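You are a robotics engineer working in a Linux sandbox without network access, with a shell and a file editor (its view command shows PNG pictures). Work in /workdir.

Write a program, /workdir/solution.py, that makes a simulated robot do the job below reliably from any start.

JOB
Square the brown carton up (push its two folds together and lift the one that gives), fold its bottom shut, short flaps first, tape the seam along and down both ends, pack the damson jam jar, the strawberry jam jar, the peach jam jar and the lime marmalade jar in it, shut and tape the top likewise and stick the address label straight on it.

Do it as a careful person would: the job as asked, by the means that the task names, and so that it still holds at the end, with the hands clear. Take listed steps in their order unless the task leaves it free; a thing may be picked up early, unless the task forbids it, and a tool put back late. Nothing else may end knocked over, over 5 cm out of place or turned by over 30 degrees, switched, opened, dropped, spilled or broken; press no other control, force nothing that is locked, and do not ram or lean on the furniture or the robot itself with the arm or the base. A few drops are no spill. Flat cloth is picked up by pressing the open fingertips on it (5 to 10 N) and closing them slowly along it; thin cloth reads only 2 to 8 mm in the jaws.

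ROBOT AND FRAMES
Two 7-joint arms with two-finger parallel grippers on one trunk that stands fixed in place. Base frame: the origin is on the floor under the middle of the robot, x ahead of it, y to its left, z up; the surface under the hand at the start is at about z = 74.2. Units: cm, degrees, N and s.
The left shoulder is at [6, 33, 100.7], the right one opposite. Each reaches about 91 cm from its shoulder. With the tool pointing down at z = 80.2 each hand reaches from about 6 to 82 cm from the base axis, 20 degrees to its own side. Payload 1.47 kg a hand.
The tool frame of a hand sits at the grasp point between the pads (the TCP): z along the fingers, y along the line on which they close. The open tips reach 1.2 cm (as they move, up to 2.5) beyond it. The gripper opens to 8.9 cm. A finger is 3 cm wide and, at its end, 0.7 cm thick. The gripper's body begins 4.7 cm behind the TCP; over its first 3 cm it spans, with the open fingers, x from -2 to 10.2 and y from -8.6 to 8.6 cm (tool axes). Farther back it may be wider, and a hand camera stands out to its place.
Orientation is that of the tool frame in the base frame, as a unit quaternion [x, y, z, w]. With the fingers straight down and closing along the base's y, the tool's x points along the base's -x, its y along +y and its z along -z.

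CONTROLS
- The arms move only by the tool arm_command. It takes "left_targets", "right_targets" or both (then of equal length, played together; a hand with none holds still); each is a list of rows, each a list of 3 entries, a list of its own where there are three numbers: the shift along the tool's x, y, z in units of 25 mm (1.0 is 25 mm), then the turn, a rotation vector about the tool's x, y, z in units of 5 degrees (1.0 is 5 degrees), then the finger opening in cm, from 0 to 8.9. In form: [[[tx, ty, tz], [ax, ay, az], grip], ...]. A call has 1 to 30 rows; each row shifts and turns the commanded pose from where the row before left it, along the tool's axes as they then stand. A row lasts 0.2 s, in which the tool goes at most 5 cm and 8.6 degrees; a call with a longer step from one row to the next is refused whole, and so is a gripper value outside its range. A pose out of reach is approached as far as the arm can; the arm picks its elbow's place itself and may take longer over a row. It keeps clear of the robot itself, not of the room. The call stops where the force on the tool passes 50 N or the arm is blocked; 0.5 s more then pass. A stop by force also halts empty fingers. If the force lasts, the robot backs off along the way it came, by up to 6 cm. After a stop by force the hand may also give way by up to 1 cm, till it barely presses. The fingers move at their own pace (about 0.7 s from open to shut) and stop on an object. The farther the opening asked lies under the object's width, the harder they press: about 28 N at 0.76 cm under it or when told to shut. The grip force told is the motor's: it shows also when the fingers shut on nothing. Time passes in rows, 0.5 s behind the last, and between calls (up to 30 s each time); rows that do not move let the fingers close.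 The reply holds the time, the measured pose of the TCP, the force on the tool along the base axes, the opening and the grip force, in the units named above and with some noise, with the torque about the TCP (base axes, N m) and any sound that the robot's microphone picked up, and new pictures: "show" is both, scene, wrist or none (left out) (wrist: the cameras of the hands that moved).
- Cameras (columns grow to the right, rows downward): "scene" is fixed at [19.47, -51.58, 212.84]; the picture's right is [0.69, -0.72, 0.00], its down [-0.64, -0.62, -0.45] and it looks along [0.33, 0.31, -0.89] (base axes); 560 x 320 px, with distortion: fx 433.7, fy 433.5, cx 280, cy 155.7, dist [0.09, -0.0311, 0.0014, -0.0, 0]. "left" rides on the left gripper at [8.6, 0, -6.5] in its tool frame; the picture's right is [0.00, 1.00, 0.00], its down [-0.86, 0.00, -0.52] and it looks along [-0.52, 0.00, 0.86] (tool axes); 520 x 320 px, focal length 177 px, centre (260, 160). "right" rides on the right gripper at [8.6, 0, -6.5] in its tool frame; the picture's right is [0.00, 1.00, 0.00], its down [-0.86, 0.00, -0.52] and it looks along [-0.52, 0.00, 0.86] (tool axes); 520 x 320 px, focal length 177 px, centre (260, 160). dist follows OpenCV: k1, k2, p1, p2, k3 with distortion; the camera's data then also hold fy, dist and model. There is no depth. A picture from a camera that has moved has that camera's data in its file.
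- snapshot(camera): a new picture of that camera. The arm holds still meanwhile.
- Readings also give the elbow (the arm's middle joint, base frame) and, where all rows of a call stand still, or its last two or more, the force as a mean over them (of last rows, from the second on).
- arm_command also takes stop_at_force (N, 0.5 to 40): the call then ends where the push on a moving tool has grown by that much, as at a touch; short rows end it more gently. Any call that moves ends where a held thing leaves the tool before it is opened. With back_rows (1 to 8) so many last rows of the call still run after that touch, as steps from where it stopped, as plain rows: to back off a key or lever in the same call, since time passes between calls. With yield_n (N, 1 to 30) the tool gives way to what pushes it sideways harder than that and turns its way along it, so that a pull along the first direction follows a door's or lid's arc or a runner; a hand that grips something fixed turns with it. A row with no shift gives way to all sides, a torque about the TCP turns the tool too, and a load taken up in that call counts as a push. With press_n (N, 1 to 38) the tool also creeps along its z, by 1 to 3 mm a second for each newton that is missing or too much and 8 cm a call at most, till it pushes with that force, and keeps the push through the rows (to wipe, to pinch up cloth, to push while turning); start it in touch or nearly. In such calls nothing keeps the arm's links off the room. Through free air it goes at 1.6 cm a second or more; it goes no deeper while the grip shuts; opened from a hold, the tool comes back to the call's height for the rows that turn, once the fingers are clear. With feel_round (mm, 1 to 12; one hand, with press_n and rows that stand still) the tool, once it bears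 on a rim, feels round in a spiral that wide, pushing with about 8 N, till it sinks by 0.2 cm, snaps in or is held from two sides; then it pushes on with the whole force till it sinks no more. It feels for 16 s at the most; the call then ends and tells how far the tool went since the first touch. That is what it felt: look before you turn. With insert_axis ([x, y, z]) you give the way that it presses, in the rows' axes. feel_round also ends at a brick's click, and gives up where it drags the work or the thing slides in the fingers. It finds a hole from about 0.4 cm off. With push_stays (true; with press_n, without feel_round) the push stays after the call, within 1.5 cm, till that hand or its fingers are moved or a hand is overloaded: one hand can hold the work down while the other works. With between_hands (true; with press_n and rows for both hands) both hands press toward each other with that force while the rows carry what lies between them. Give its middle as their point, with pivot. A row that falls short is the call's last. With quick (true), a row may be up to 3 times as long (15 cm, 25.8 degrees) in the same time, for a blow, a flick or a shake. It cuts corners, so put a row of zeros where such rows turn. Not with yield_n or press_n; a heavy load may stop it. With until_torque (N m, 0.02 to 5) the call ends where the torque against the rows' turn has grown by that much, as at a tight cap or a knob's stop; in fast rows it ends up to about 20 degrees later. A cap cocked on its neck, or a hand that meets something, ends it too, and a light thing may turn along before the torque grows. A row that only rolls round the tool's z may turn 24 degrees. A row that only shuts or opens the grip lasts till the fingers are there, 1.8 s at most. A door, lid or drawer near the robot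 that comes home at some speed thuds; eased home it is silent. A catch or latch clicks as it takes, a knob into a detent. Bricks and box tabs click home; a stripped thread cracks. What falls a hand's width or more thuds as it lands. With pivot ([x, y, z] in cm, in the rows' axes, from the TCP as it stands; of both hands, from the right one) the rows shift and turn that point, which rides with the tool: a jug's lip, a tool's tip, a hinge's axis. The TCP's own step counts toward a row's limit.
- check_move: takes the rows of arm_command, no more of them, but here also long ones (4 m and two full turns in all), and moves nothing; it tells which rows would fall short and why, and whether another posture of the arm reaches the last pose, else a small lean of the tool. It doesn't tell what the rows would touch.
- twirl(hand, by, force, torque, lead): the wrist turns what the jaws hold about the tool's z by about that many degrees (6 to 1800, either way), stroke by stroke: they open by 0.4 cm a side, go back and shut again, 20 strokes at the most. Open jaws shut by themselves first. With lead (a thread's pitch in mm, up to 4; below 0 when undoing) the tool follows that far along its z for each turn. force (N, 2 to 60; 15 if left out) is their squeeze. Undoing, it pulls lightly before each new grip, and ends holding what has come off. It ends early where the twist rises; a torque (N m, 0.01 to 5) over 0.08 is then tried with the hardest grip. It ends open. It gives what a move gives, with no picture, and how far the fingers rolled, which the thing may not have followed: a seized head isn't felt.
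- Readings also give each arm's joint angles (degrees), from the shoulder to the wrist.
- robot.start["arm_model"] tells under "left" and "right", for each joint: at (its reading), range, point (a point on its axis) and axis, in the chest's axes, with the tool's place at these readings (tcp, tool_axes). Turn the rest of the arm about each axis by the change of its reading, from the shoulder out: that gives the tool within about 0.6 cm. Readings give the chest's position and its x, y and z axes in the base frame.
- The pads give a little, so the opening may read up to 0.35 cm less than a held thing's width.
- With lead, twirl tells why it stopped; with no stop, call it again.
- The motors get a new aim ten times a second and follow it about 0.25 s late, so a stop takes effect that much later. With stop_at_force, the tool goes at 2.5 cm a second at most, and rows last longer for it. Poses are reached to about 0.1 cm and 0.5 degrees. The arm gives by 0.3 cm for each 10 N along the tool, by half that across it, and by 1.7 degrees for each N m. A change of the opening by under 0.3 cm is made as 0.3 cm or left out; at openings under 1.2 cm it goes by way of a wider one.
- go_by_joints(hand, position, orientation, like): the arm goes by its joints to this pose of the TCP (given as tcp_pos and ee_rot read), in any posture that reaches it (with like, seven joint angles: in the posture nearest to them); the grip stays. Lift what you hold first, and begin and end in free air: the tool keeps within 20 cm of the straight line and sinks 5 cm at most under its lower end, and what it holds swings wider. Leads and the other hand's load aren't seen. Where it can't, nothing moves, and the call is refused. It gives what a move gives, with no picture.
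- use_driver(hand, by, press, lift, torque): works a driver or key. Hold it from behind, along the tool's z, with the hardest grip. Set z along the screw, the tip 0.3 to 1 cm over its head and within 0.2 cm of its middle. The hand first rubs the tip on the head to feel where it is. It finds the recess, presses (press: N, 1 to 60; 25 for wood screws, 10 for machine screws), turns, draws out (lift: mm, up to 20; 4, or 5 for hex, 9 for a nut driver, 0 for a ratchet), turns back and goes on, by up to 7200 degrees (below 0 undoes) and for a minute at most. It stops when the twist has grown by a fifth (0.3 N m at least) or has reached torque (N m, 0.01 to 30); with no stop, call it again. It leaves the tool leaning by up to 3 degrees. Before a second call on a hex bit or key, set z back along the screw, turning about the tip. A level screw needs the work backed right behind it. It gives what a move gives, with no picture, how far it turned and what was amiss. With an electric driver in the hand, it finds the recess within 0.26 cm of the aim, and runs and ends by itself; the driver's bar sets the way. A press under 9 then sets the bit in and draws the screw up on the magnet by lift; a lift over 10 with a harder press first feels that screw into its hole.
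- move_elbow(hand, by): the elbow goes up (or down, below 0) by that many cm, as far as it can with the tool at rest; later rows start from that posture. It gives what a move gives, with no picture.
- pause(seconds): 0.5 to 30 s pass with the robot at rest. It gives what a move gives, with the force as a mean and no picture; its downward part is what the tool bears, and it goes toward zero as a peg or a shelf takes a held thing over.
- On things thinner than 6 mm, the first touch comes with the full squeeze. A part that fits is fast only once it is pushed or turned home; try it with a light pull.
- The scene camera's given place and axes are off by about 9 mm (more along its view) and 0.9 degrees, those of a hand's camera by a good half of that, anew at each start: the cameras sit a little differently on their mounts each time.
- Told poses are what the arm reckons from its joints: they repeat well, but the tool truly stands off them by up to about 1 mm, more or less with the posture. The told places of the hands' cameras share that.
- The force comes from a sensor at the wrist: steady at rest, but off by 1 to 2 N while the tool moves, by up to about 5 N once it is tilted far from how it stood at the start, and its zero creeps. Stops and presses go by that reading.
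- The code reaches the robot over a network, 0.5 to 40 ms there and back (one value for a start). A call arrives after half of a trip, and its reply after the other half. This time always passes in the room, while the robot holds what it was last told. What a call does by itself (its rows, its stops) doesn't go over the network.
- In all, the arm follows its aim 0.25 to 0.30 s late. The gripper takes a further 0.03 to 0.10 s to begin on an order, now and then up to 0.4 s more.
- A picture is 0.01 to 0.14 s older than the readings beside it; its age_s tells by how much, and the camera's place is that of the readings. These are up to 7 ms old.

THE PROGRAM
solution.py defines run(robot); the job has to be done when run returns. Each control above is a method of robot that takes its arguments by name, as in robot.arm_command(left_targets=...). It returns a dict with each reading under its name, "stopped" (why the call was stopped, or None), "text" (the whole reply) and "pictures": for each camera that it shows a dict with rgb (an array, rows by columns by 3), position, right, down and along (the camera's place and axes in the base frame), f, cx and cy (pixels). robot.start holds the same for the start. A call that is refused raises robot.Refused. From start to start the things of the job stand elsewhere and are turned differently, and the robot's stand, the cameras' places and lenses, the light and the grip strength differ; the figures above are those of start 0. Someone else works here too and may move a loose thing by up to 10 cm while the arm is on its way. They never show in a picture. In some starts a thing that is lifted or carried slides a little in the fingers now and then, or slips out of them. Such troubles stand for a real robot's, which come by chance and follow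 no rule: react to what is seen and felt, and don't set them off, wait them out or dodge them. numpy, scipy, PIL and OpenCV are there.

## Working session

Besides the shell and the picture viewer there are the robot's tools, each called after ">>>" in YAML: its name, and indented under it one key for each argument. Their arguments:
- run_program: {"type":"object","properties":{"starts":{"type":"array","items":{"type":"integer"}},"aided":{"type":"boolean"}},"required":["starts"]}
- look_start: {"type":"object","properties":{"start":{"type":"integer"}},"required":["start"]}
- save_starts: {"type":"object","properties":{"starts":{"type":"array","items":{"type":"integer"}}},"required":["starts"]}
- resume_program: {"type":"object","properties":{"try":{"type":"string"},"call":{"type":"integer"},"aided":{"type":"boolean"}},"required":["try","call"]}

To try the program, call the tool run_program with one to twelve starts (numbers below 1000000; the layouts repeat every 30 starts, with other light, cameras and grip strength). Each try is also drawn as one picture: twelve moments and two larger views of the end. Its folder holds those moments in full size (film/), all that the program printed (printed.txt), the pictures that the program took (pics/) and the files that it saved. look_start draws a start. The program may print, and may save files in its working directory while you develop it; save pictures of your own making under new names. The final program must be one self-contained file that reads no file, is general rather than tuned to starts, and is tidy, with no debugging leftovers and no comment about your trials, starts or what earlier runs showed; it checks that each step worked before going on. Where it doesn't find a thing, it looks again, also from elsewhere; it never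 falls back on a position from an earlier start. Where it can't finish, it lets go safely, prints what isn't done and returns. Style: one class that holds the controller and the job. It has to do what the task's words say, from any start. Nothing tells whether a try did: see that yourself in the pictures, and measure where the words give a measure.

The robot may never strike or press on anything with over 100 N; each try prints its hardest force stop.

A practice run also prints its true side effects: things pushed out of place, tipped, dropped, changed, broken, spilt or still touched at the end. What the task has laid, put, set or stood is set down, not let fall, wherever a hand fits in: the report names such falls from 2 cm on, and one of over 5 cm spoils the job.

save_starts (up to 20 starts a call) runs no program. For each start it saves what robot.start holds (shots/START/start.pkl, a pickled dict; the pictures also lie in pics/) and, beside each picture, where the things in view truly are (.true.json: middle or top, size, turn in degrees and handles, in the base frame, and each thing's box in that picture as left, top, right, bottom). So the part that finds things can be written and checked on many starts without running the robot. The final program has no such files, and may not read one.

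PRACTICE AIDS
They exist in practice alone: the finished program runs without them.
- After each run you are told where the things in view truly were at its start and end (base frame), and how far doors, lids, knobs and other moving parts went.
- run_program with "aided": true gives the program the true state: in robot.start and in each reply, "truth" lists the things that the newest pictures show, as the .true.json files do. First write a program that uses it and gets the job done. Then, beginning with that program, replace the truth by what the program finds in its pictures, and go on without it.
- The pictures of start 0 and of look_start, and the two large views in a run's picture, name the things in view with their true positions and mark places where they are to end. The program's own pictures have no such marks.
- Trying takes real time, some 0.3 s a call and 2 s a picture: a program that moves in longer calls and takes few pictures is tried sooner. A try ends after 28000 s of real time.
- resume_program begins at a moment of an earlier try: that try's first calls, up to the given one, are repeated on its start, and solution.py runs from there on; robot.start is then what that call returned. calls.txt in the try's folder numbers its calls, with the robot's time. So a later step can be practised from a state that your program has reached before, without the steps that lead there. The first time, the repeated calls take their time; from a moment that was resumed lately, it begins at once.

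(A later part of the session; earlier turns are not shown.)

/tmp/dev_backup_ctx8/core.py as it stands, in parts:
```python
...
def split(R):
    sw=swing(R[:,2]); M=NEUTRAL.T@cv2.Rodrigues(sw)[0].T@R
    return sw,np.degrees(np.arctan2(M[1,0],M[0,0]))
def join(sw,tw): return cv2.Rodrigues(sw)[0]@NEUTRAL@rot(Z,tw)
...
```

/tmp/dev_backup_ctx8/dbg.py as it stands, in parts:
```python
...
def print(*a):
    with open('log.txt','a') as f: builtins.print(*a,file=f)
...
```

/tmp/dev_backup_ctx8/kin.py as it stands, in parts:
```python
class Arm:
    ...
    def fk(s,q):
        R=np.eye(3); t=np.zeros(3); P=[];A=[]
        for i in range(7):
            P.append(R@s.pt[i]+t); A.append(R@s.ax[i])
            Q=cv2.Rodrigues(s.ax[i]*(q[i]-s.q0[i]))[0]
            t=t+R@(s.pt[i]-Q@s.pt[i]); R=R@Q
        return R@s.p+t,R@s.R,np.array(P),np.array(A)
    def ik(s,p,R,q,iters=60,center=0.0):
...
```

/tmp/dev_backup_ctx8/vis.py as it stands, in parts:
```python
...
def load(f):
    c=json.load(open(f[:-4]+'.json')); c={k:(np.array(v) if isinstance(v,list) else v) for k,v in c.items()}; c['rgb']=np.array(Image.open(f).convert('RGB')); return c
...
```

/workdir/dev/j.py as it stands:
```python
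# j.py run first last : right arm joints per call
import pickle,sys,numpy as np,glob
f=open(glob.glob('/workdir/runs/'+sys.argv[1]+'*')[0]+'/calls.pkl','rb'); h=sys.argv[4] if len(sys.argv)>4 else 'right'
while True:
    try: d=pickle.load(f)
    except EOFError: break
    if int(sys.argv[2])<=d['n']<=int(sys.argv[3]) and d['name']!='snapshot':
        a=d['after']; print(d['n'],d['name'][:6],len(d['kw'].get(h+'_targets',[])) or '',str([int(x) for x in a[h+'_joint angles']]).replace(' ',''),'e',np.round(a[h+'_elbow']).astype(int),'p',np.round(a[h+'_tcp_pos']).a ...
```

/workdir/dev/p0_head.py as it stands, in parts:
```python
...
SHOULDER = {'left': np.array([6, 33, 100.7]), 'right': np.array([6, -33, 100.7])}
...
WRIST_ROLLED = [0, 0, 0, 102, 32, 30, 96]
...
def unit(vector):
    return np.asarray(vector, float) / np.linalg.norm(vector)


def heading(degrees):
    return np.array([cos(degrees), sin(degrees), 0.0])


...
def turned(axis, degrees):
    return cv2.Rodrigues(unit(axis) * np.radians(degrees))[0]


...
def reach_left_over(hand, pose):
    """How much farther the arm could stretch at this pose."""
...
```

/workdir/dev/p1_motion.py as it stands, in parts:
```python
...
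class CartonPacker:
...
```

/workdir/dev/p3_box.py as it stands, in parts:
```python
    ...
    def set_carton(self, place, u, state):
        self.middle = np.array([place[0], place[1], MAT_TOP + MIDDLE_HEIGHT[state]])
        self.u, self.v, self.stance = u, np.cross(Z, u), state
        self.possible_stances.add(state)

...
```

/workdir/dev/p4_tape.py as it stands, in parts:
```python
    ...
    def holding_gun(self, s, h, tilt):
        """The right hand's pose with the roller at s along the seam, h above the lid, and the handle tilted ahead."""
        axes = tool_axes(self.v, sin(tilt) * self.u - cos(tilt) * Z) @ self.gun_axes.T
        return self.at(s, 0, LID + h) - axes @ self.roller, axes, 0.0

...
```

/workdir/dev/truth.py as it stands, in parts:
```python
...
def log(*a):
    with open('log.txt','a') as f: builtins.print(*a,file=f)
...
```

```bash
cd /workdir && python3 dev/j.py 066_start62 140 168 right | cut -c1-120; grep -E "carton fit" runs/066_start62/log.txt | sed -n '8,12p'; grep '!! 163' runs/066_start62/log.txt | cut -c1-400; echo; python3 dev/j.py 066_start67 152 165 right | cut -c1-120; echo; awk '$1+0>=150 && $1+0<=192' runs/066_start65/log.txt | cut -c1-130
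```

```text
140 arm_co  [-8,-15,13,126,47,32,95] e [  3 -31 130] p [ 59 -23 112] F [0 0 4] 
141 arm_co  [-8,-15,13,126,47,32,95] e [  3 -31 130] p [ 59 -23 112] F [0 0 4] 
142 arm_co  [-8,-15,13,126,47,32,95] e [  3 -31 130] p [ 59 -23 112] F [1 0 4] 
143 arm_co  [-8,-15,13,126,47,32,95] e [  3 -31 130] p [ 59 -23 112] F [0 0 4] 
144 arm_co 11 [-6,-23,18,135,48,24,96] e [ -1 -31 130] p [ 55 -20 111] F [1 0 3] 
145 arm_co 9 [-4,-29,23,142,49,16,97] e [ -4 -30 129] p [ 52 -17 110] F [0 0 3] 
146 arm_co 9 [-2,-34,29,148,50,9,99] e [ -7 -30 127] p [ 49 -15 110] F [1 0 4] 
147 arm_co 9 [-2,-39,38,154,50,3,103] e [ -9 -29 126] p [ 46 -12 109] F [0 0 3] 
148 arm_co 7 [-3,-43,46,157,51,0,107] e [-11 -28 124] p [ 44 -11 108] F [1 0 3] 
149 arm_co 6 [-4,-46,53,159,51,-2,111] e [-13 -27 123] p [ 43  -9 107] F [1 0 4] 
150 move_e  [0,-45,37,163,-5,-4,155] e [-12 -30 124] p [ 42  -9 107] F [0 0 4] 
151 arm_co 3 [1,-46,37,162,-4,0,156] e [-13 -30 124] p [ 42  -9 107] F [0 0 2] 
152 arm_co 2 [2,-46,36,162,-4,0,156] e [-12 -30 124] p [ 42  -9 107] F [-1  1  0] 
153 arm_co 3 [1,-47,38,162,-4,0,157] e [-13 -30 123] p [ 41  -8 107] F [ 0  0 -4] 
154 arm_co 3 [0,-49,41,163,-3,0,158] e [-14 -30 123] p [ 41  -8 107] F [ 0  0 -4] 
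155 arm_co 3 [-1,-50,45,164,-3,-1,160] e [-14 -29 122] p [ 40  -7 106] F [ 0  0 -5] 
156 arm_co 3 [-2,-51,48,165,-3,-2,161] e [-15 -28 122] p [ 40  -7 105] F [ 0  0 -4] 
157 arm_co 3 [-4,-52,51,165,-2,-4,163] e [-15 -27 121] p [ 40  -7 104] F [-1  1 -4] 
158 move_e  [-4,-52,51,165,-2,-4,163] e [-15 -27 121] p [ 40  -7 104] F [-1  1 -4] 
159 arm_co 3 [-4,-51,50,166,-2,-4,162] e [-14 -27 122] p [ 40  -7 104] F [-4  3 -4] 
160 arm_co 5 [-6,-50,54,167,-2,-8,164] e [-14 -26 122] p [ 40  -7 103] F [-4  4 -4] 
161 arm_co 5 [-9,-50,57,168,-1,-11,165] e [-14 -25 122] p [ 40  -7 101] F [-4  4 -4] 
162 arm_co 5 [-12,-50,62,169,0,-14,167] e [-13 -24 121] p [ 40  -7 100] F [-4  4 -4] 
163 arm_co 4 [-12,-50,62,169,0,-14,167] e [-13 -24 121] p [ 40  -7 100] F [-4  3 -4] 
164 arm_co  [-13,-51,63,169,0,-14,167] e [-14 -23 121] p [ 40  -7 100] F [ 0  0 -4] 
165 arm_co  [-13,-51,63,169,0,-14,167] e [-14 -23 121] p [ 40  -7 100] F [ 0  0 -4] 
166 go_by_  [-13,-51,63,169,0,-14,167] e [-14 -23 121] p [ 40  -7 100] F [ 0  0 -5] 
167 arm_co 1 [-8,-51,56,168,-1,-10,164] e [-14 -26 121] p [ 40  -8 102] F [ 0  0 -4] 
168 go_by_  [-52,17,31,96,-5,59,-20] e [ 16 -42 127] p [ 60 -57  99] F [ 0  0 -4] 
64 carton fit lying [ 57.12 -23.73 -90.47  -0.08  -0.16   0.     0.2 ] 0.63
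64 carton fit lying [ 57.15 -23.55 -91.15  -0.08  -0.16   0.     0.14] 0.62
64 carton fit lying [ 57.18 -23.52 -91.64  -0.02  -0.17   0.     0.18] 0.63
64 carton fit on flaps [ 57.39 -23.64 -88.55  -1.09   0.37   0.24   0.24] 0.94
71 carton fit on flaps [ 60.41 -23.33 -41.71  -8.51  -0.04   0.11   0.08] 0.93
  !! 163  ["right hand out of reach, approached as far as the arm can: row 1 (row 1: the arm would meet the robot's body; short by 0.5 cm and 0.0 degrees)"] [[57, 40, -30, 89, 106, 43, -35], [-12, -50, 62, 169, 0, -14, 167]]

152 arm_co 3 [4,-44,31,161,-20,0,166] e [-12 -32 125] p [ 42  -8 107] F [ 1  0 -2] 
153 arm_co 3 [3,-46,35,162,-10,-1,160] e [-12 -31 124] p [ 41  -8 107] F [ 1  0 -6] 
154 arm_co 3 [2,-47,38,163,-10,-1,161] e [-13 -30 124] p [ 41  -7 107] F [ 1  0 -6] 
155 arm_co 3 [1,-49,41,163,-9,-2,163] e [-14 -30 123] p [ 40  -7 106] F [ 1  0 -6] 
156 arm_co 3 [0,-50,44,164,-9,-3,164] e [-14 -29 122] p [ 40  -6 106] F [ 1  0 -6] 
157 arm_co 3 [-1,-51,47,165,-9,-4,165] e [-14 -29 122] p [ 39  -6 105] F [-1  2 -5] 
158 move_e  [-1,-51,47,165,-9,-4,165] e [-14 -29 122] p [ 39  -6 105] F [-1  2 -5] 
159 arm_co 3 [-2,-50,47,165,-9,-5,165] e [-14 -28 122] p [ 40  -6 105] F [-2  3 -6] 
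160 arm_co 5 [-4,-49,50,166,-8,-8,167] e [-14 -27 122] p [ 40  -6 103] F [-3  4 -6] 
161 arm_co 5 [-7,-49,54,168,-7,-11,168] e [-14 -26 122] p [ 40  -6 102] F [-2  4 -6] 
162 arm_co 5 [-9,-47,62,168,6,-15,159] e [-13 -25 122] p [ 40  -6 100] F [-3  4 -6] 
163 arm_co 4 [-11,-47,63,169,6,-16,160] e [-13 -25 122] p [40 -6 99] F [-3  4 -6] 
164 arm_co  [-12,-48,64,169,6,-16,160] e [-13 -24 122] p [40 -7 99] F [ 1  0 -6] 
165 arm_co  [-12,-48,64,169,6,-16,160] e [-13 -24 122] p [40 -7 99] F [ 1  0 -7] 

150 roll 11.2 0.3 6 18 f=3.4,2.3 at [11.0,0.5] aim [10.8,0.3] F[2.6,-0.8,-2.4] LF[1.1,0.1,18.4] rip
151 roll 11.0 0.8 9 36 f=3.1,1.2 at [10.8,0.8] aim [10.6,0.7] F[2.3,-0.9,-3.5] LF[1.1,0.1,18.4]
152 roll 10.7 1.1 12 54 f=2.4,3.1 at [10.4,1.1] aim [10.4,1.0] F[1.7,-1.5,-1.6] LF[1.1,0.3,18.4]
153 roll 10.2 1.3 15 72 f=0.7,4.9 at [9.8,1.3] aim [10.1,1.2] F[-0.0,-0.6,0.2] LF[1.3,0.0,18.3]
154 roll 9.8 1.4 18 90 f=0.7,3.7 at [9.5,1.4] aim [9.7,1.2] F[-0.0,-0.3,-1.0] LF[1.8,0.1,18.0]
155 roll 9.3 1.4 18 90 f=1.4,7.2 at [9.2,1.4] aim [9.2,0.9] F[0.7,-0.8,2.5] LF[1.3,0.2,18.4]
156 roll 8.0 1.4 18 90 f=1.6,7.6 at [7.9,1.4] aim [7.9,0.9] F[0.8,-0.5,2.9] LF[1.4,0.1,18.2] rip
157 roll 6.3 1.4 18 90 f=1.3,7.5 at [6.2,1.4] aim [6.2,0.9] F[0.6,-0.7,2.8] LF[1.3,0.0,18.4] rip
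158 roll 4.4 1.4 18 90 f=1.3,7.3 at [4.4,1.4] aim [4.3,0.9] F[0.6,-0.5,2.6] LF[1.3,0.2,18.4] rip
159 roll 2.5 1.4 18 90 f=1.3,7.4 at [2.5,1.4] aim [2.4,0.9] F[0.5,-0.6,2.7] LF[0.9,0.1,18.5] rip
159 half way L[-5.1,-0.2,5.9] F[0.9,0.1,18.5] w3.6 [25,41,44,91,84,-30,-95] R[0.0,0.9,24.4] F[0.5,-0.6,2.7] w2.2 [0,-16,5,128,48,3
167 anchored L[-0.0,5.9,5.5] F[-1.6,-0.1,21.3] w0.0 [7,82,93,43,122,-42,-137] R[-0.1,0.9,24.4] F[0.1,-0.2,2.8] w2.2 [0,-16,5,128,4
168 roll -0.3 1.4 24 90 f=1.1,7.4 at [-0.4,1.3] aim [-0.5,0.9] F[0.4,-0.5,2.7] LF[-1.3,0.0,21.5] rip, rip
169 roll -2.3 1.3 29 90 f=1.3,7.5 at [-2.6,1.3] aim [-2.6,0.8] F[0.6,-0.5,2.8] LF[-1.5,0.0,21.4] rip
170 roll -4.3 1.3 35 90 f=-0.2,9.3 at [-4.6,1.3] aim [-4.6,0.7] F[-0.9,-0.9,4.6] LF[-1.2,0.0,21.3] rip
171 roll -6.3 1.3 40 90 f=1.0,8.2 at [-6.5,1.2] aim [-6.7,0.6] F[0.2,-0.9,3.5] LF[-1.0,-0.2,21.4] rip
172 roll -7.8 1.2 45 90 f=2.0,8.0 at [-8.0,1.2] aim [-8.2,0.5] F[1.2,-0.5,3.3] LF[-1.5,0.0,21.3] rip
173 roll -9.1 1.2 48 90 f=1.9,7.9 at [-9.3,1.2] aim [-9.5,0.5] F[1.2,-0.6,3.2] LF[-1.3,0.0,21.5] rip
175 roll -10.3 1.2 48 90 f=-0.6,2.9 at [-10.8,1.0] aim [-10.5,0.9] F[-1.4,-1.0,-1.8] LF[-1.4,0.1,21.4]
176 roll -10.8 1.1 49 108 f=1.0,0.6 at [-11.0,1.0] aim [-10.8,0.9] F[0.3,-0.7,-4.1] LF[-1.4,0.2,21.4]
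177 roll -11.2 0.9 50 126 f=0.9,0.6 at [-11.4,0.9] aim [-11.2,0.7] F[0.2,-0.5,-4.1] LF[-1.5,0.3,21.5]
178 roll -11.6 0.5 51 144 f=1.4,0.8 at [-11.5,0.7] aim [-11.4,0.5] F[0.6,-1.2,-3.9] LF[-0.9,0.3,21.4]
179 roll -11.8 0.1 52 162 f=1.2,0.7 at [-11.8,0.3] aim [-11.5,0.2] F[0.5,-0.9,-4.0] LF[-1.3,0.3,21.6]
180 roll -11.9 -0.4 54 180 f=1.2,1.0 at [-11.7,-0.0] aim [-11.5,-0.2] F[0.5,-1.0,-3.7] LF[-1.5,0.3,21.5]
182 roll -11.7 -0.9 54 180 f=-2.5,1.1 at [-11.6,-0.4] aim [-11.1,-0.6] F[-3.3,-0.8,-3.6] LF[-1.0,0.4,21.4] rip
183 roll -11.6 -0.9 54 180 f=-2.9,1.2 at [-11.6,-0.5] aim [-11.0,-0.6] F[-3.6,-0.6,-3.5] LF[-0.9,0.1,21.3]
184 roll -11.6 -2.4 54 180 f=-3.0,1.2 at [-11.6,-2.0] aim [-11.0,-2.1] F[-3.8,-1.0,-3.5] LF[-0.8,0.3,21.4] rip
185 roll -11.6 -3.9 54 180 f=-2.9,1.1 at [-11.5,-3.6] aim [-10.9,-3.6] F[-3.7,-0.5,-3.6] LF[-0.6,0.2,21.4]
186 roll -11.5 -5.4 54 180 f=-1.7,0.4 at [-11.5,-5.1] aim [-10.9,-5.1] F[-2.4,-0.7,-4.3] LF[-0.7,0.1,21.5]
187 roll -11.5 -5.4 54 180 f=-2.4,0.5 at [-11.5,-5.2] aim [-10.8,-5.1] F[-3.1,-0.7,-4.2] LF[-0.2,-0.1,21.3]
188 roll -11.5 -5.4 54 180 f=-2.4,0.5 at [-11.5,-5.2] aim [-10.8,-5.1] F[-3.2,-0.6,-4.2] LF[-0.3,0.0,21.3]
189 roll -11.5 -5.4 54 180 f=-2.4,0.4 at [-11.5,-5.2] aim [-10.8,-5.1] F[-3.1,-0.7,-4.3] LF[-0.1,0.2,21.5]
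190 roll -11.5 -5.4 54 180 f=-2.3,0.5 at [-11.5,-5.2] aim [-10.8,-5.1] F[-3.0,-0.8,-4.2] LF[-0.1,0.0,21.4]
190 TROUBLE the roller does not bear on the carton L[-0.0,5.9,5.5] F[-0.1,0.0,21.4] w0.0 [7,82,93,43,122,-42,-137] R[-23.8,0.9,13.
191 TROUBLE a hand could not reach its place L[-0.1,5.9,9.1] F[-0.2,0.6,1.1] w0.0 [15,81,105,28,112,-52,-140] R[-23.5,0.9,13.4] F[
192 TROUBLE a hand could not reach its place L[-0.3,5.8,10.0] F[-0.2,0.4,1.0] w0.0 [17,80,107,25,110,-54,-140] R[-23.5,0.9,13.4] F
```

```bash
cd /workdir && cat dev/kin.py && cat > /tmp/p.py <<'E'
import pickle,glob,numpy as np,re,sys
for d in sorted(glob.glob('/workdir/runs/06[3-9]*')):
    C={}; f=open(d+'/calls.pkl','rb')
    while True:
        try: c=pickle.load(f); C[c['n']]=c
        except EOFError: break
    St={}; f=open(d+'/states.pkl','rb')
    while True:
        try: n,s=pickle.load(f); St[n]=s
        except EOFError: break
    L=open(d+'/log.txt').read().split('\n')
    for i,l in enumerate(L):
        if ' half way ' in l:
            n=int(l.split()[0]); s=St[n]; r=s['middle'][:2]-[6,-33]; b=np.degrees(np.arctan2(r[1],r[0])); u=np.degrees(np.arctan2(s['u'][1],s['u'][0]))
            e=next((int(x.split()[0]) for x in L[i:] if re.match(r'\d+ (down near wall|TROUBLE)',x)),None)
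            a=C[e]['after']; print(d[14:],s['stance'][:2],'d %.1f rad %.0f rel %.0f'%(np.linalg.norm(r),b,u-b),str([int(x) for x in a['right_joint angles']]).replace(' ',''),np.round(a['right_elbow']).astype(int),'dl %.0f'%np.linalg.norm(s['middle'][:2]-[6,33]),str([int(x) for x in a['left_joint angles']]).replace(' ',''))
E
python3 /tmp/p.py
```

```text
class Arm:
    def __init__(s,model,chest_p,chest_R):
        s.q0=np.radians(model['at']); s.lo,s.hi=np.radians(model['range']).T
        s.pt=np.array(model['point'])@chest_R+chest_p
        s.ax=np.array([unit(a) for a in model['axis']])@chest_R
        s.p=np.array(model['tcp'])@chest_R+chest_p; s.R=(np.array(model['tool_axes'])@chest_R).T
        u,_,vt=np.linalg.svd(s.R); s.R=u@vt
    def fk(s,q):
        R=np.eye(3); t=np.zeros(3); P=[];A=[]
        for i in range(7):
            P.append(R@s.pt[i]+t); A.append(R@s.ax[i])
            Q=cv2.Rodrigues(s.ax[i]*(q[i]-s.q0[i]))[0]
            t=t+R@(s.pt[i]-Q@s.pt[i]); R=R@Q
        return R@s.p+t,R@s.R,np.array(P),np.array(A)
    def ik(s,p,R,q,iters=60,center=0.0):
        q=np.array(q,float)
        for it in range(iters):
            pp,RR,P,A=s.fk(q)
            e=np.r_[(p-pp)/30,cv2.Rodrigues(R@RR.T)[0].ravel()]
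            err=np.linalg.norm(e)
            if err<5e-4 and it>0: break
            J=np.vstack([np.cross(A,pp-P).T/30,A.T])
            Ji=J.T@np.linalg.inv(J@J.T+2e-4*np.eye(6))
            dq=Ji@e
            if center and it==0: dq+=(np.eye(7)-Ji@J)@(center*(np.maximum(0,s.lo+0.45-q)-np.maximum(0,q-s.hi+0.45)))
            m=np.abs(dq).max(); q=np.clip(q+dq*min(1,0.1/max(m,1e-9)),s.lo,s.hi)
        return q,err
063_start66 on d 55.2 rad 20 rel -51 [-7,-51,65,166,-7,-11,175] [-15 -26 121] dl 70 [47,24,-17,109,111,33,-48]
063_start66 up d 54.1 rad 20 rel -55 [-21,-53,95,162,27,-15,165] [-14 -20 118] dl 69 [-138,-53,149,97,-61,-59,122]
063_start72 on d 56.1 rad 13 rel -50 [-17,-48,66,165,-5,-12,173] [-12 -22 122] dl 76 [30,35,5,91,93,28,-39]
063_start80 on d 58.8 rad 6 rel -51 [30,1,26,153,62,-51,93] [  9 -28 130] dl 84 [17,57,32,66,46,23,-13]
065_start61 on d 55.4 rad 13 rel -50 [-16,-48,70,167,8,-17,163] [-12 -22 122] dl 76 [41,35,-8,92,99,33,-39]
065_start61 up d 56.2 rad 13 rel -53 [31,18,36,152,60,-67,101] [ 16 -23 127] dl 77 [-3,59,55,90,49,4,-30]
065_start66 on d 54.9 rad 20 rel -52 [-8,-52,67,166,-5,-12,176] [-15 -25 120] dl 70 [-22,53,54,101,-102,-9,121]
065_start66 up d 54.3 rad 21 rel -53 [-24,-42,103,160,55,-23,136] [-11 -20 122] dl 69 [-138,-51,150,99,-59,-58,121]
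065_start72 on d 55.9 rad 13 rel -50 [-15,-48,69,165,6,-11,164] [-13 -23 121] dl 76 [7,40,37,93,79,13,-39]
065_start73 on d 58.9 rad 10 rel -50 [-28,-40,75,162,15,-20,151] [ -8 -20 124] dl 81 [23,45,15,77,75,26,-28]
065_start73 up d 58.6 rad 10 rel -53 [-58,-29,119,150,63,-33,116] [  1 -16 125] dl 80 [12,56,33,76,64,19,-33]
065_start75 on d 54.9 rad 7 rel -50 [-8,-14,71,162,62,-41,105] [  1 -27 130] dl 80 [7,52,45,82,43,11,-15]
065_start75 up d 54.0 rad 8 rel -55 [41,16,24,155,62,-66,106] [ 14 -23 127] dl 79 [15,55,32,78,66,20,-35]
065_start79 on d 62.5 rad 13 rel -49 [-38,-26,89,154,35,-28,126] [ -1 -21 127] dl 80 [22,43,12,79,79,27,-31]
065_start79 up d 63.4 rad 12 rel -54 [-92,-24,146,145,49,-45,115] [ 10 -17 126] dl 82 [24,57,8,66,78,35,-32]
065_start80 on d 58.2 rad 7 rel -49 [13,-2,43,157,59,-48,96] [  7 -29 130] dl 83 [16,54,33,71,49,20,-15]
065_start80 up d 58.3 rad 7 rel -54 [-46,-64,97,138,154,5,39] [ -9 -10 113] dl 83 [21,62,22,61,60,30,-25]
066_start62 on d 54.7 rad 11 rel -51 [-12,-50,62,169,0,-14,167] [-13 -24 121] dl 77 [57,40,-30,89,106,43,-35]
066_start63 on d 55.7 rad 12 rel -53 [-20,-49,74,162,12,-10,162] [-12 -21 121] dl 77 [7,79,83,39,137,-41,-146]
066_start64 on d 56.4 rad 17 rel -50 [-13,-50,64,166,-10,-14,176] [-13 -24 121] dl 73 [-19,52,67,110,24,-8,-2]
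066_start65 on d 54.6 rad 11 rel -51 [-4,-26,70,161,66,-30,105] [ -5 -27 128] dl 78 [7,82,93,43,122,-42,-137]
066_start67 on d 55.1 rad 12 rel -50 [-11,-47,63,169,6,-16,160] [-13 -25 122] dl 77 [-1,72,77,59,134,-29,-130]
066_start68 on d 55.1 rad 12 rel -51 [-15,-51,66,166,-3,-12,172] [-13 -23 121] dl 77 [1,77,84,54,128,-35,-132]
066_start72 on d 56.0 rad 13 rel -50 [-16,-48,68,165,3,-11,166] [-13 -22 121] dl 76 [-4,77,87,63,117,-33,-121]
066_start88 on d 58.6 rad 3 rel -51 [-35,-48,70,161,-9,-14,176] [ -8 -17 121] dl 86 [22,60,27,58,46,28,-11]
```

```bash
cd /workdir && cat > dev/study4.py <<'E'
import glob,sys,pickle
exec(''.join(open(f).read() for f in sorted(glob.glob('/workdir/dev/p[0-9]_*.py')))); exec(open('/workdir/dev/kin.py').read())
st=pickle.load(open('/workdir/shots/2/start.pkl','rb'))
class Rb: start=st
b=CartonPacker(Rb); A=Arm(st['arm_model']['right'],np.array(st['chest position']),np.array(st['chest axes']))
b.gun_axes=turned(Y,-46.7); b.roller=b.gun_axes@[19.4,3.3,0.1]
PASS=[(14.6,4,3),(11.6,-6,3),(11.6,0,3),(9.3,1.2,18),(6,1.2,18),(2.5,1.2,18),(0,1.2,24),(-2,1.2,29.6),(-4,1.2,35),(-6,1.2,41),(-8.8,1.2,48),(-11.6,0,54),(-11.6,-3.4,54),(-11.6,-6.8,54),(-11.6,-6.8,38),(-14.6,-6.8,42),(-14.6,4,42)]
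def psi(q):
    p,R,P,X_=A.fk(q); sh=SHOULDER['right']; w=unit(P[5]-sh); e=P[3]-sh; e=e-w*(e@w); up=unit(Z-w*w[2]); return np.degrees(np.arctan2(e@np.cross(w,up),e@up))
def at_psi(pose,q,want):
    q=A.ik(*pose[:2],q,iters=200)[0]
    for k in range(150):
        d=want-psi(q)
        if abs(d)<0.5: break
        p,R,P,X_=A.fk(q); n=np.linalg.svd(np.vstack([np.cross(X_,p-P).T/30,X_.T]))[2][-1]; g=(psi(q+0.002*n)-psi(q))/0.002
        q=A.ik(*pose[:2],q+n*np.clip(d/g,-0.06,0.06))[0]
    return q
def run(d,rad,rel,state,want,show=False):
    b.set_carton(SHOULDER['right']+d*heading(rad),heading(rad+rel),state); q=np.radians(WRIST_ROLLED); Q=[];E=[];Rr=[]
    for k,(s,h,t) in enumerate(PASS):
        pose=b.holding_gun(s,h,t); w=want*np.interp(k,[5,9],[0,1]); q=at_psi(pose,q,w); Q.append(np.degrees(q)); E.append(A.fk(q)[2][3]); Rr.append(reach_left_over('right',pose))
        if show: print('   ',(s,h,t),np.degrees(q).round().astype(int),E[-1].round(),round(psi(q)))
    Q=np.array(Q);E=np.array(E)
    return 'reach %.0f J4max %d J6min %d J5 %d..%d J7 %d..%d J1 %d..%d J3 %d..%d ey(x<-4) %d'%(min(Rr),Q[:,3].max(),Q[:,5].min(),Q[:,4].min(),Q[:,4].max(),Q[:,6].min(),Q[:,6].max(),Q[:,0].min(),Q[:,0].max(),Q[:,2].min(),Q[:,2].max(),max([-99]+list(E[E[:,0]<-4,1])))
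if __name__=='__main__':
    print(run(55,11,-51,'on flaps',0,True))
    for d in (54,58,62):
        for rel in (-50,-56,-62):
            for want in (0,25): print(d,rel,want,run(d,11,rel,'on flaps',want))
E
python3 dev/study4.py
```

```text
    (14.6, 4, 3) [-10  19  -1  77  41  64 106] [ 20. -36. 127.] 0
    (11.6, -6, 3) [-8 15  1 98 47 49 95] [ 19. -35. 128.] 0
    (11.6, 0, 3) [ -8  14   0  91  43  56 102] [ 18. -35. 128.] 0
    (9.3, 1.2, 18) [ -3  -4   4 115  41  35  97] [  9. -33. 130.] 0
    (6, 1.2, 18) [  4  -9   1 120  39  32 100] [  7. -33. 130.] 0
    (2.5, 1.2, 18) [  7 -14   1 125  37  30 105] [  4. -33. 130.] 0
    (0, 1.2, 24) [ 14 -21   1 135  28  20 112] [  1. -34. 130.] 0
    (-2, 1.2, 29.6) [ 19 -26   0 143  12  12 127] [ -1. -36. 129.] 0
    (-4, 1.2, 35) [ 21 -29   0 149 -16   7 151] [ -3. -37. 129.] 0
    (-6, 1.2, 41) [ 16 -33   7 152 -40   5 175] [ -5. -35. 128.] -5
    (-8.8, 1.2, 48) [  0 -42  31 158 -30   1 175] [-10. -30. 126.] -25
    (-11.6, 0, 54) [ -6 -52  50 162 -17  -1 175] [-14. -27. 121.] -43
    (-11.6, -3.4, 54) [-12 -53  59 165 -10  -7 175] [-14. -24. 121.] -47
    (-11.6, -6.8, 54) [-82  -1 152 153  76 -55  89] [  8. -28. 130.] 0
    (-11.6, -6.8, 38) [-116   14  175  148   89  -34   68] [  5. -35. 130.] 1
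    (-14.6, -6.8, 42) [-107   10  175  149   88  -43   75] [  6. -33. 130.] 1
    (-14.6, 4, 42) [-108   17  175  129  113  -48   39] [  5. -36. 130.] 2
reach 8 J4max 165 J6min -54 J5 -39..113 J7 38..175 J1 -116..21 J3 -1..175 ey(x<-4) -24
54 -50 0 reach 8 J4max 167 J6min -55 J5 -41..115 J7 37..175 J1 -11..69 J3 0..56 ey(x<-4) -25
54 -50 25 reach 8 J4max 167 J6min -77 J5 -49..97 J7 46..175 J1 -11..162 J3 -87..56 ey(x<-4) -25
54 -56 0 reach 10 J4max 161 J6min -4 J5 -34..47 J7 97..175 J1 -20..21 J3 0..75 ey(x<-4) -19
54 -56 25 reach 10 J4max 161 J6min -4 J5 -37..47 J7 97..175 J1 -20..40 J3 -21..75 ey(x<-4) -19
54 -62 0 reach 12 J4max 153 J6min 1 J5 -25..47 J7 101..175 J1 -27..18 J3 -2..82 ey(x<-4) -16
54 -62 25 reach 12 J4max 153 J6min 1 J5 -32..47 J7 101..175 J1 -27..29 J3 -13..82 ey(x<-4) -16
58 -50 0 reach 5 J4max 159 J6min -52 J5 -42..115 J7 33..175 J1 -14..61 J3 -1..52 ey(x<-4) -24
58 -50 25 reach 5 J4max 159 J6min -73 J5 -49..96 J7 43..175 J1 -14..163 J3 -94..52 ey(x<-4) -24
58 -56 0 reach 7 J4max 154 J6min -9 J5 -35..68 J7 100..175 J1 -35..19 J3 -1..94 ey(x<-4) -15
58 -56 25 reach 7 J4max 154 J6min -9 J5 -37..68 J7 100..175 J1 -35..48 J3 -30..94 ey(x<-4) -15
58 -62 0 reach 9 J4max 147 J6min -1 J5 -26..45 J7 104..175 J1 -38..17 J3 -1..85 ey(x<-4) -13
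58 -62 25 reach 9 J4max 147 J6min -1 J5 -32..45 J7 104..175 J1 -38..35 J3 -20..85 ey(x<-4) -13
62 -50 0 reach 2 J4max 147 J6min -49 J5 -42..117 J7 29..175 J1 -18..56 J3 -1..42 ey(x<-4) -99
62 -50 25 reach 2 J4max 147 J6min -69 J5 -50..95 J7 39..175 J1 -18..167 J3 -102..42 ey(x<-4) -99
62 -56 0 reach 4 J4max 148 J6min -50 J5 -35..116 J7 33..175 J1 -119..18 J3 0..175 ey(x<-4) -15
62 -56 25 reach 4 J4max 148 J6min -62 J5 -38..95 J7 42..175 J1 -123..65 J3 -47..175 ey(x<-4) -15
62 -62 0 reach 6 J4max 141 J6min -3 J5 -27..43 J7 107..175 J1 -48..15 J3 0..89 ey(x<-4) -11
62 -62 25 reach 6 J4max 141 J6min -3 J5 -33..43 J7 107..175 J1 -48..56 J3 -40..89 ey(x<-4) -11
```

```bash
cd /workdir && wc -l dev/p*.py dev/x1.py dev/truth.py && cat dev/b.sh dev/r.sh dev/t.sh dev/l.sh dev/s.sh dev/x1.py
```

```text
  134 dev/p0_head.py
  163 dev/p0_shapes.py
  177 dev/p1_motion.py
  262 dev/p2_vision.py
  345 dev/p3_box.py
  154 dev/p4_tape.py
  111 dev/p5_jars.py
  107 dev/p6_label.py
   97 dev/p7_run.py
    3 dev/x1.py
   59 dev/truth.py
 1612 total
#!/bin/bash
cd /workdir; cat dev/p[0-9]_*.py dev/truth.py "$@" > solution.py; python3 -m py_compile solution.py
#!/bin/bash
# r.sh try call xN.py : build for resume_program with the packer's state after that call
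cd /workdir; python3 - "$1" "$2" > /tmp/state.py <<'P'
import pickle,sys,base64
f=open(f'/workdir/runs/{sys.argv[1]}/states.pkl','rb')
while True:
    n,d=pickle.load(f)
    if n==int(sys.argv[2]): break
print('STATE=%r'%base64.b64encode(pickle.dumps(d)))
P
dev/b.sh /tmp/state.py $3
#!/bin/bash
# troubles and milestones of the last n runs
cd /workdir; date; for R in $(ls -d runs/* | tail -${1:-1}); do echo "== $R $(grep -c DONE $R/log.txt) steps; $(tail -1 $R/calls.txt | cut -d' ' -f1-3)"; grep -E "TROUBLE|!!|label on lid|label in hand" $R/log.txt | grep -v "row 1'\]" | sed -E 's/ L\[.*//; s/; the commanded pose is now the measured one//' | cut -c1-${2:-200}; tail -4 $R/printed.txt | cut -c1-250; done
#!/bin/bash
cd /workdir; for R in $(ls -d runs/* | tail -${1:-1}); do echo $R; cut -c1-${2:-260} $R/log.txt; cat $R/printed.txt | tail -5; done
#!/bin/bash
# short log of the last n runs
cd /workdir; date; dev/l.sh ${1:-1} 400 | grep -vE "fit [a-z]|label fit|gun fit| roll |calibrated" | sed -E 's/ \[[-0-9,]+\]//g' | cut -c1-${2:-170}
def run(robot):
    b=Dev(robot); b.peek=('released','down','short released','shut','cut','swivelled','splayed','jar down','laid','let go')
    b.do_job(); b.state()
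```

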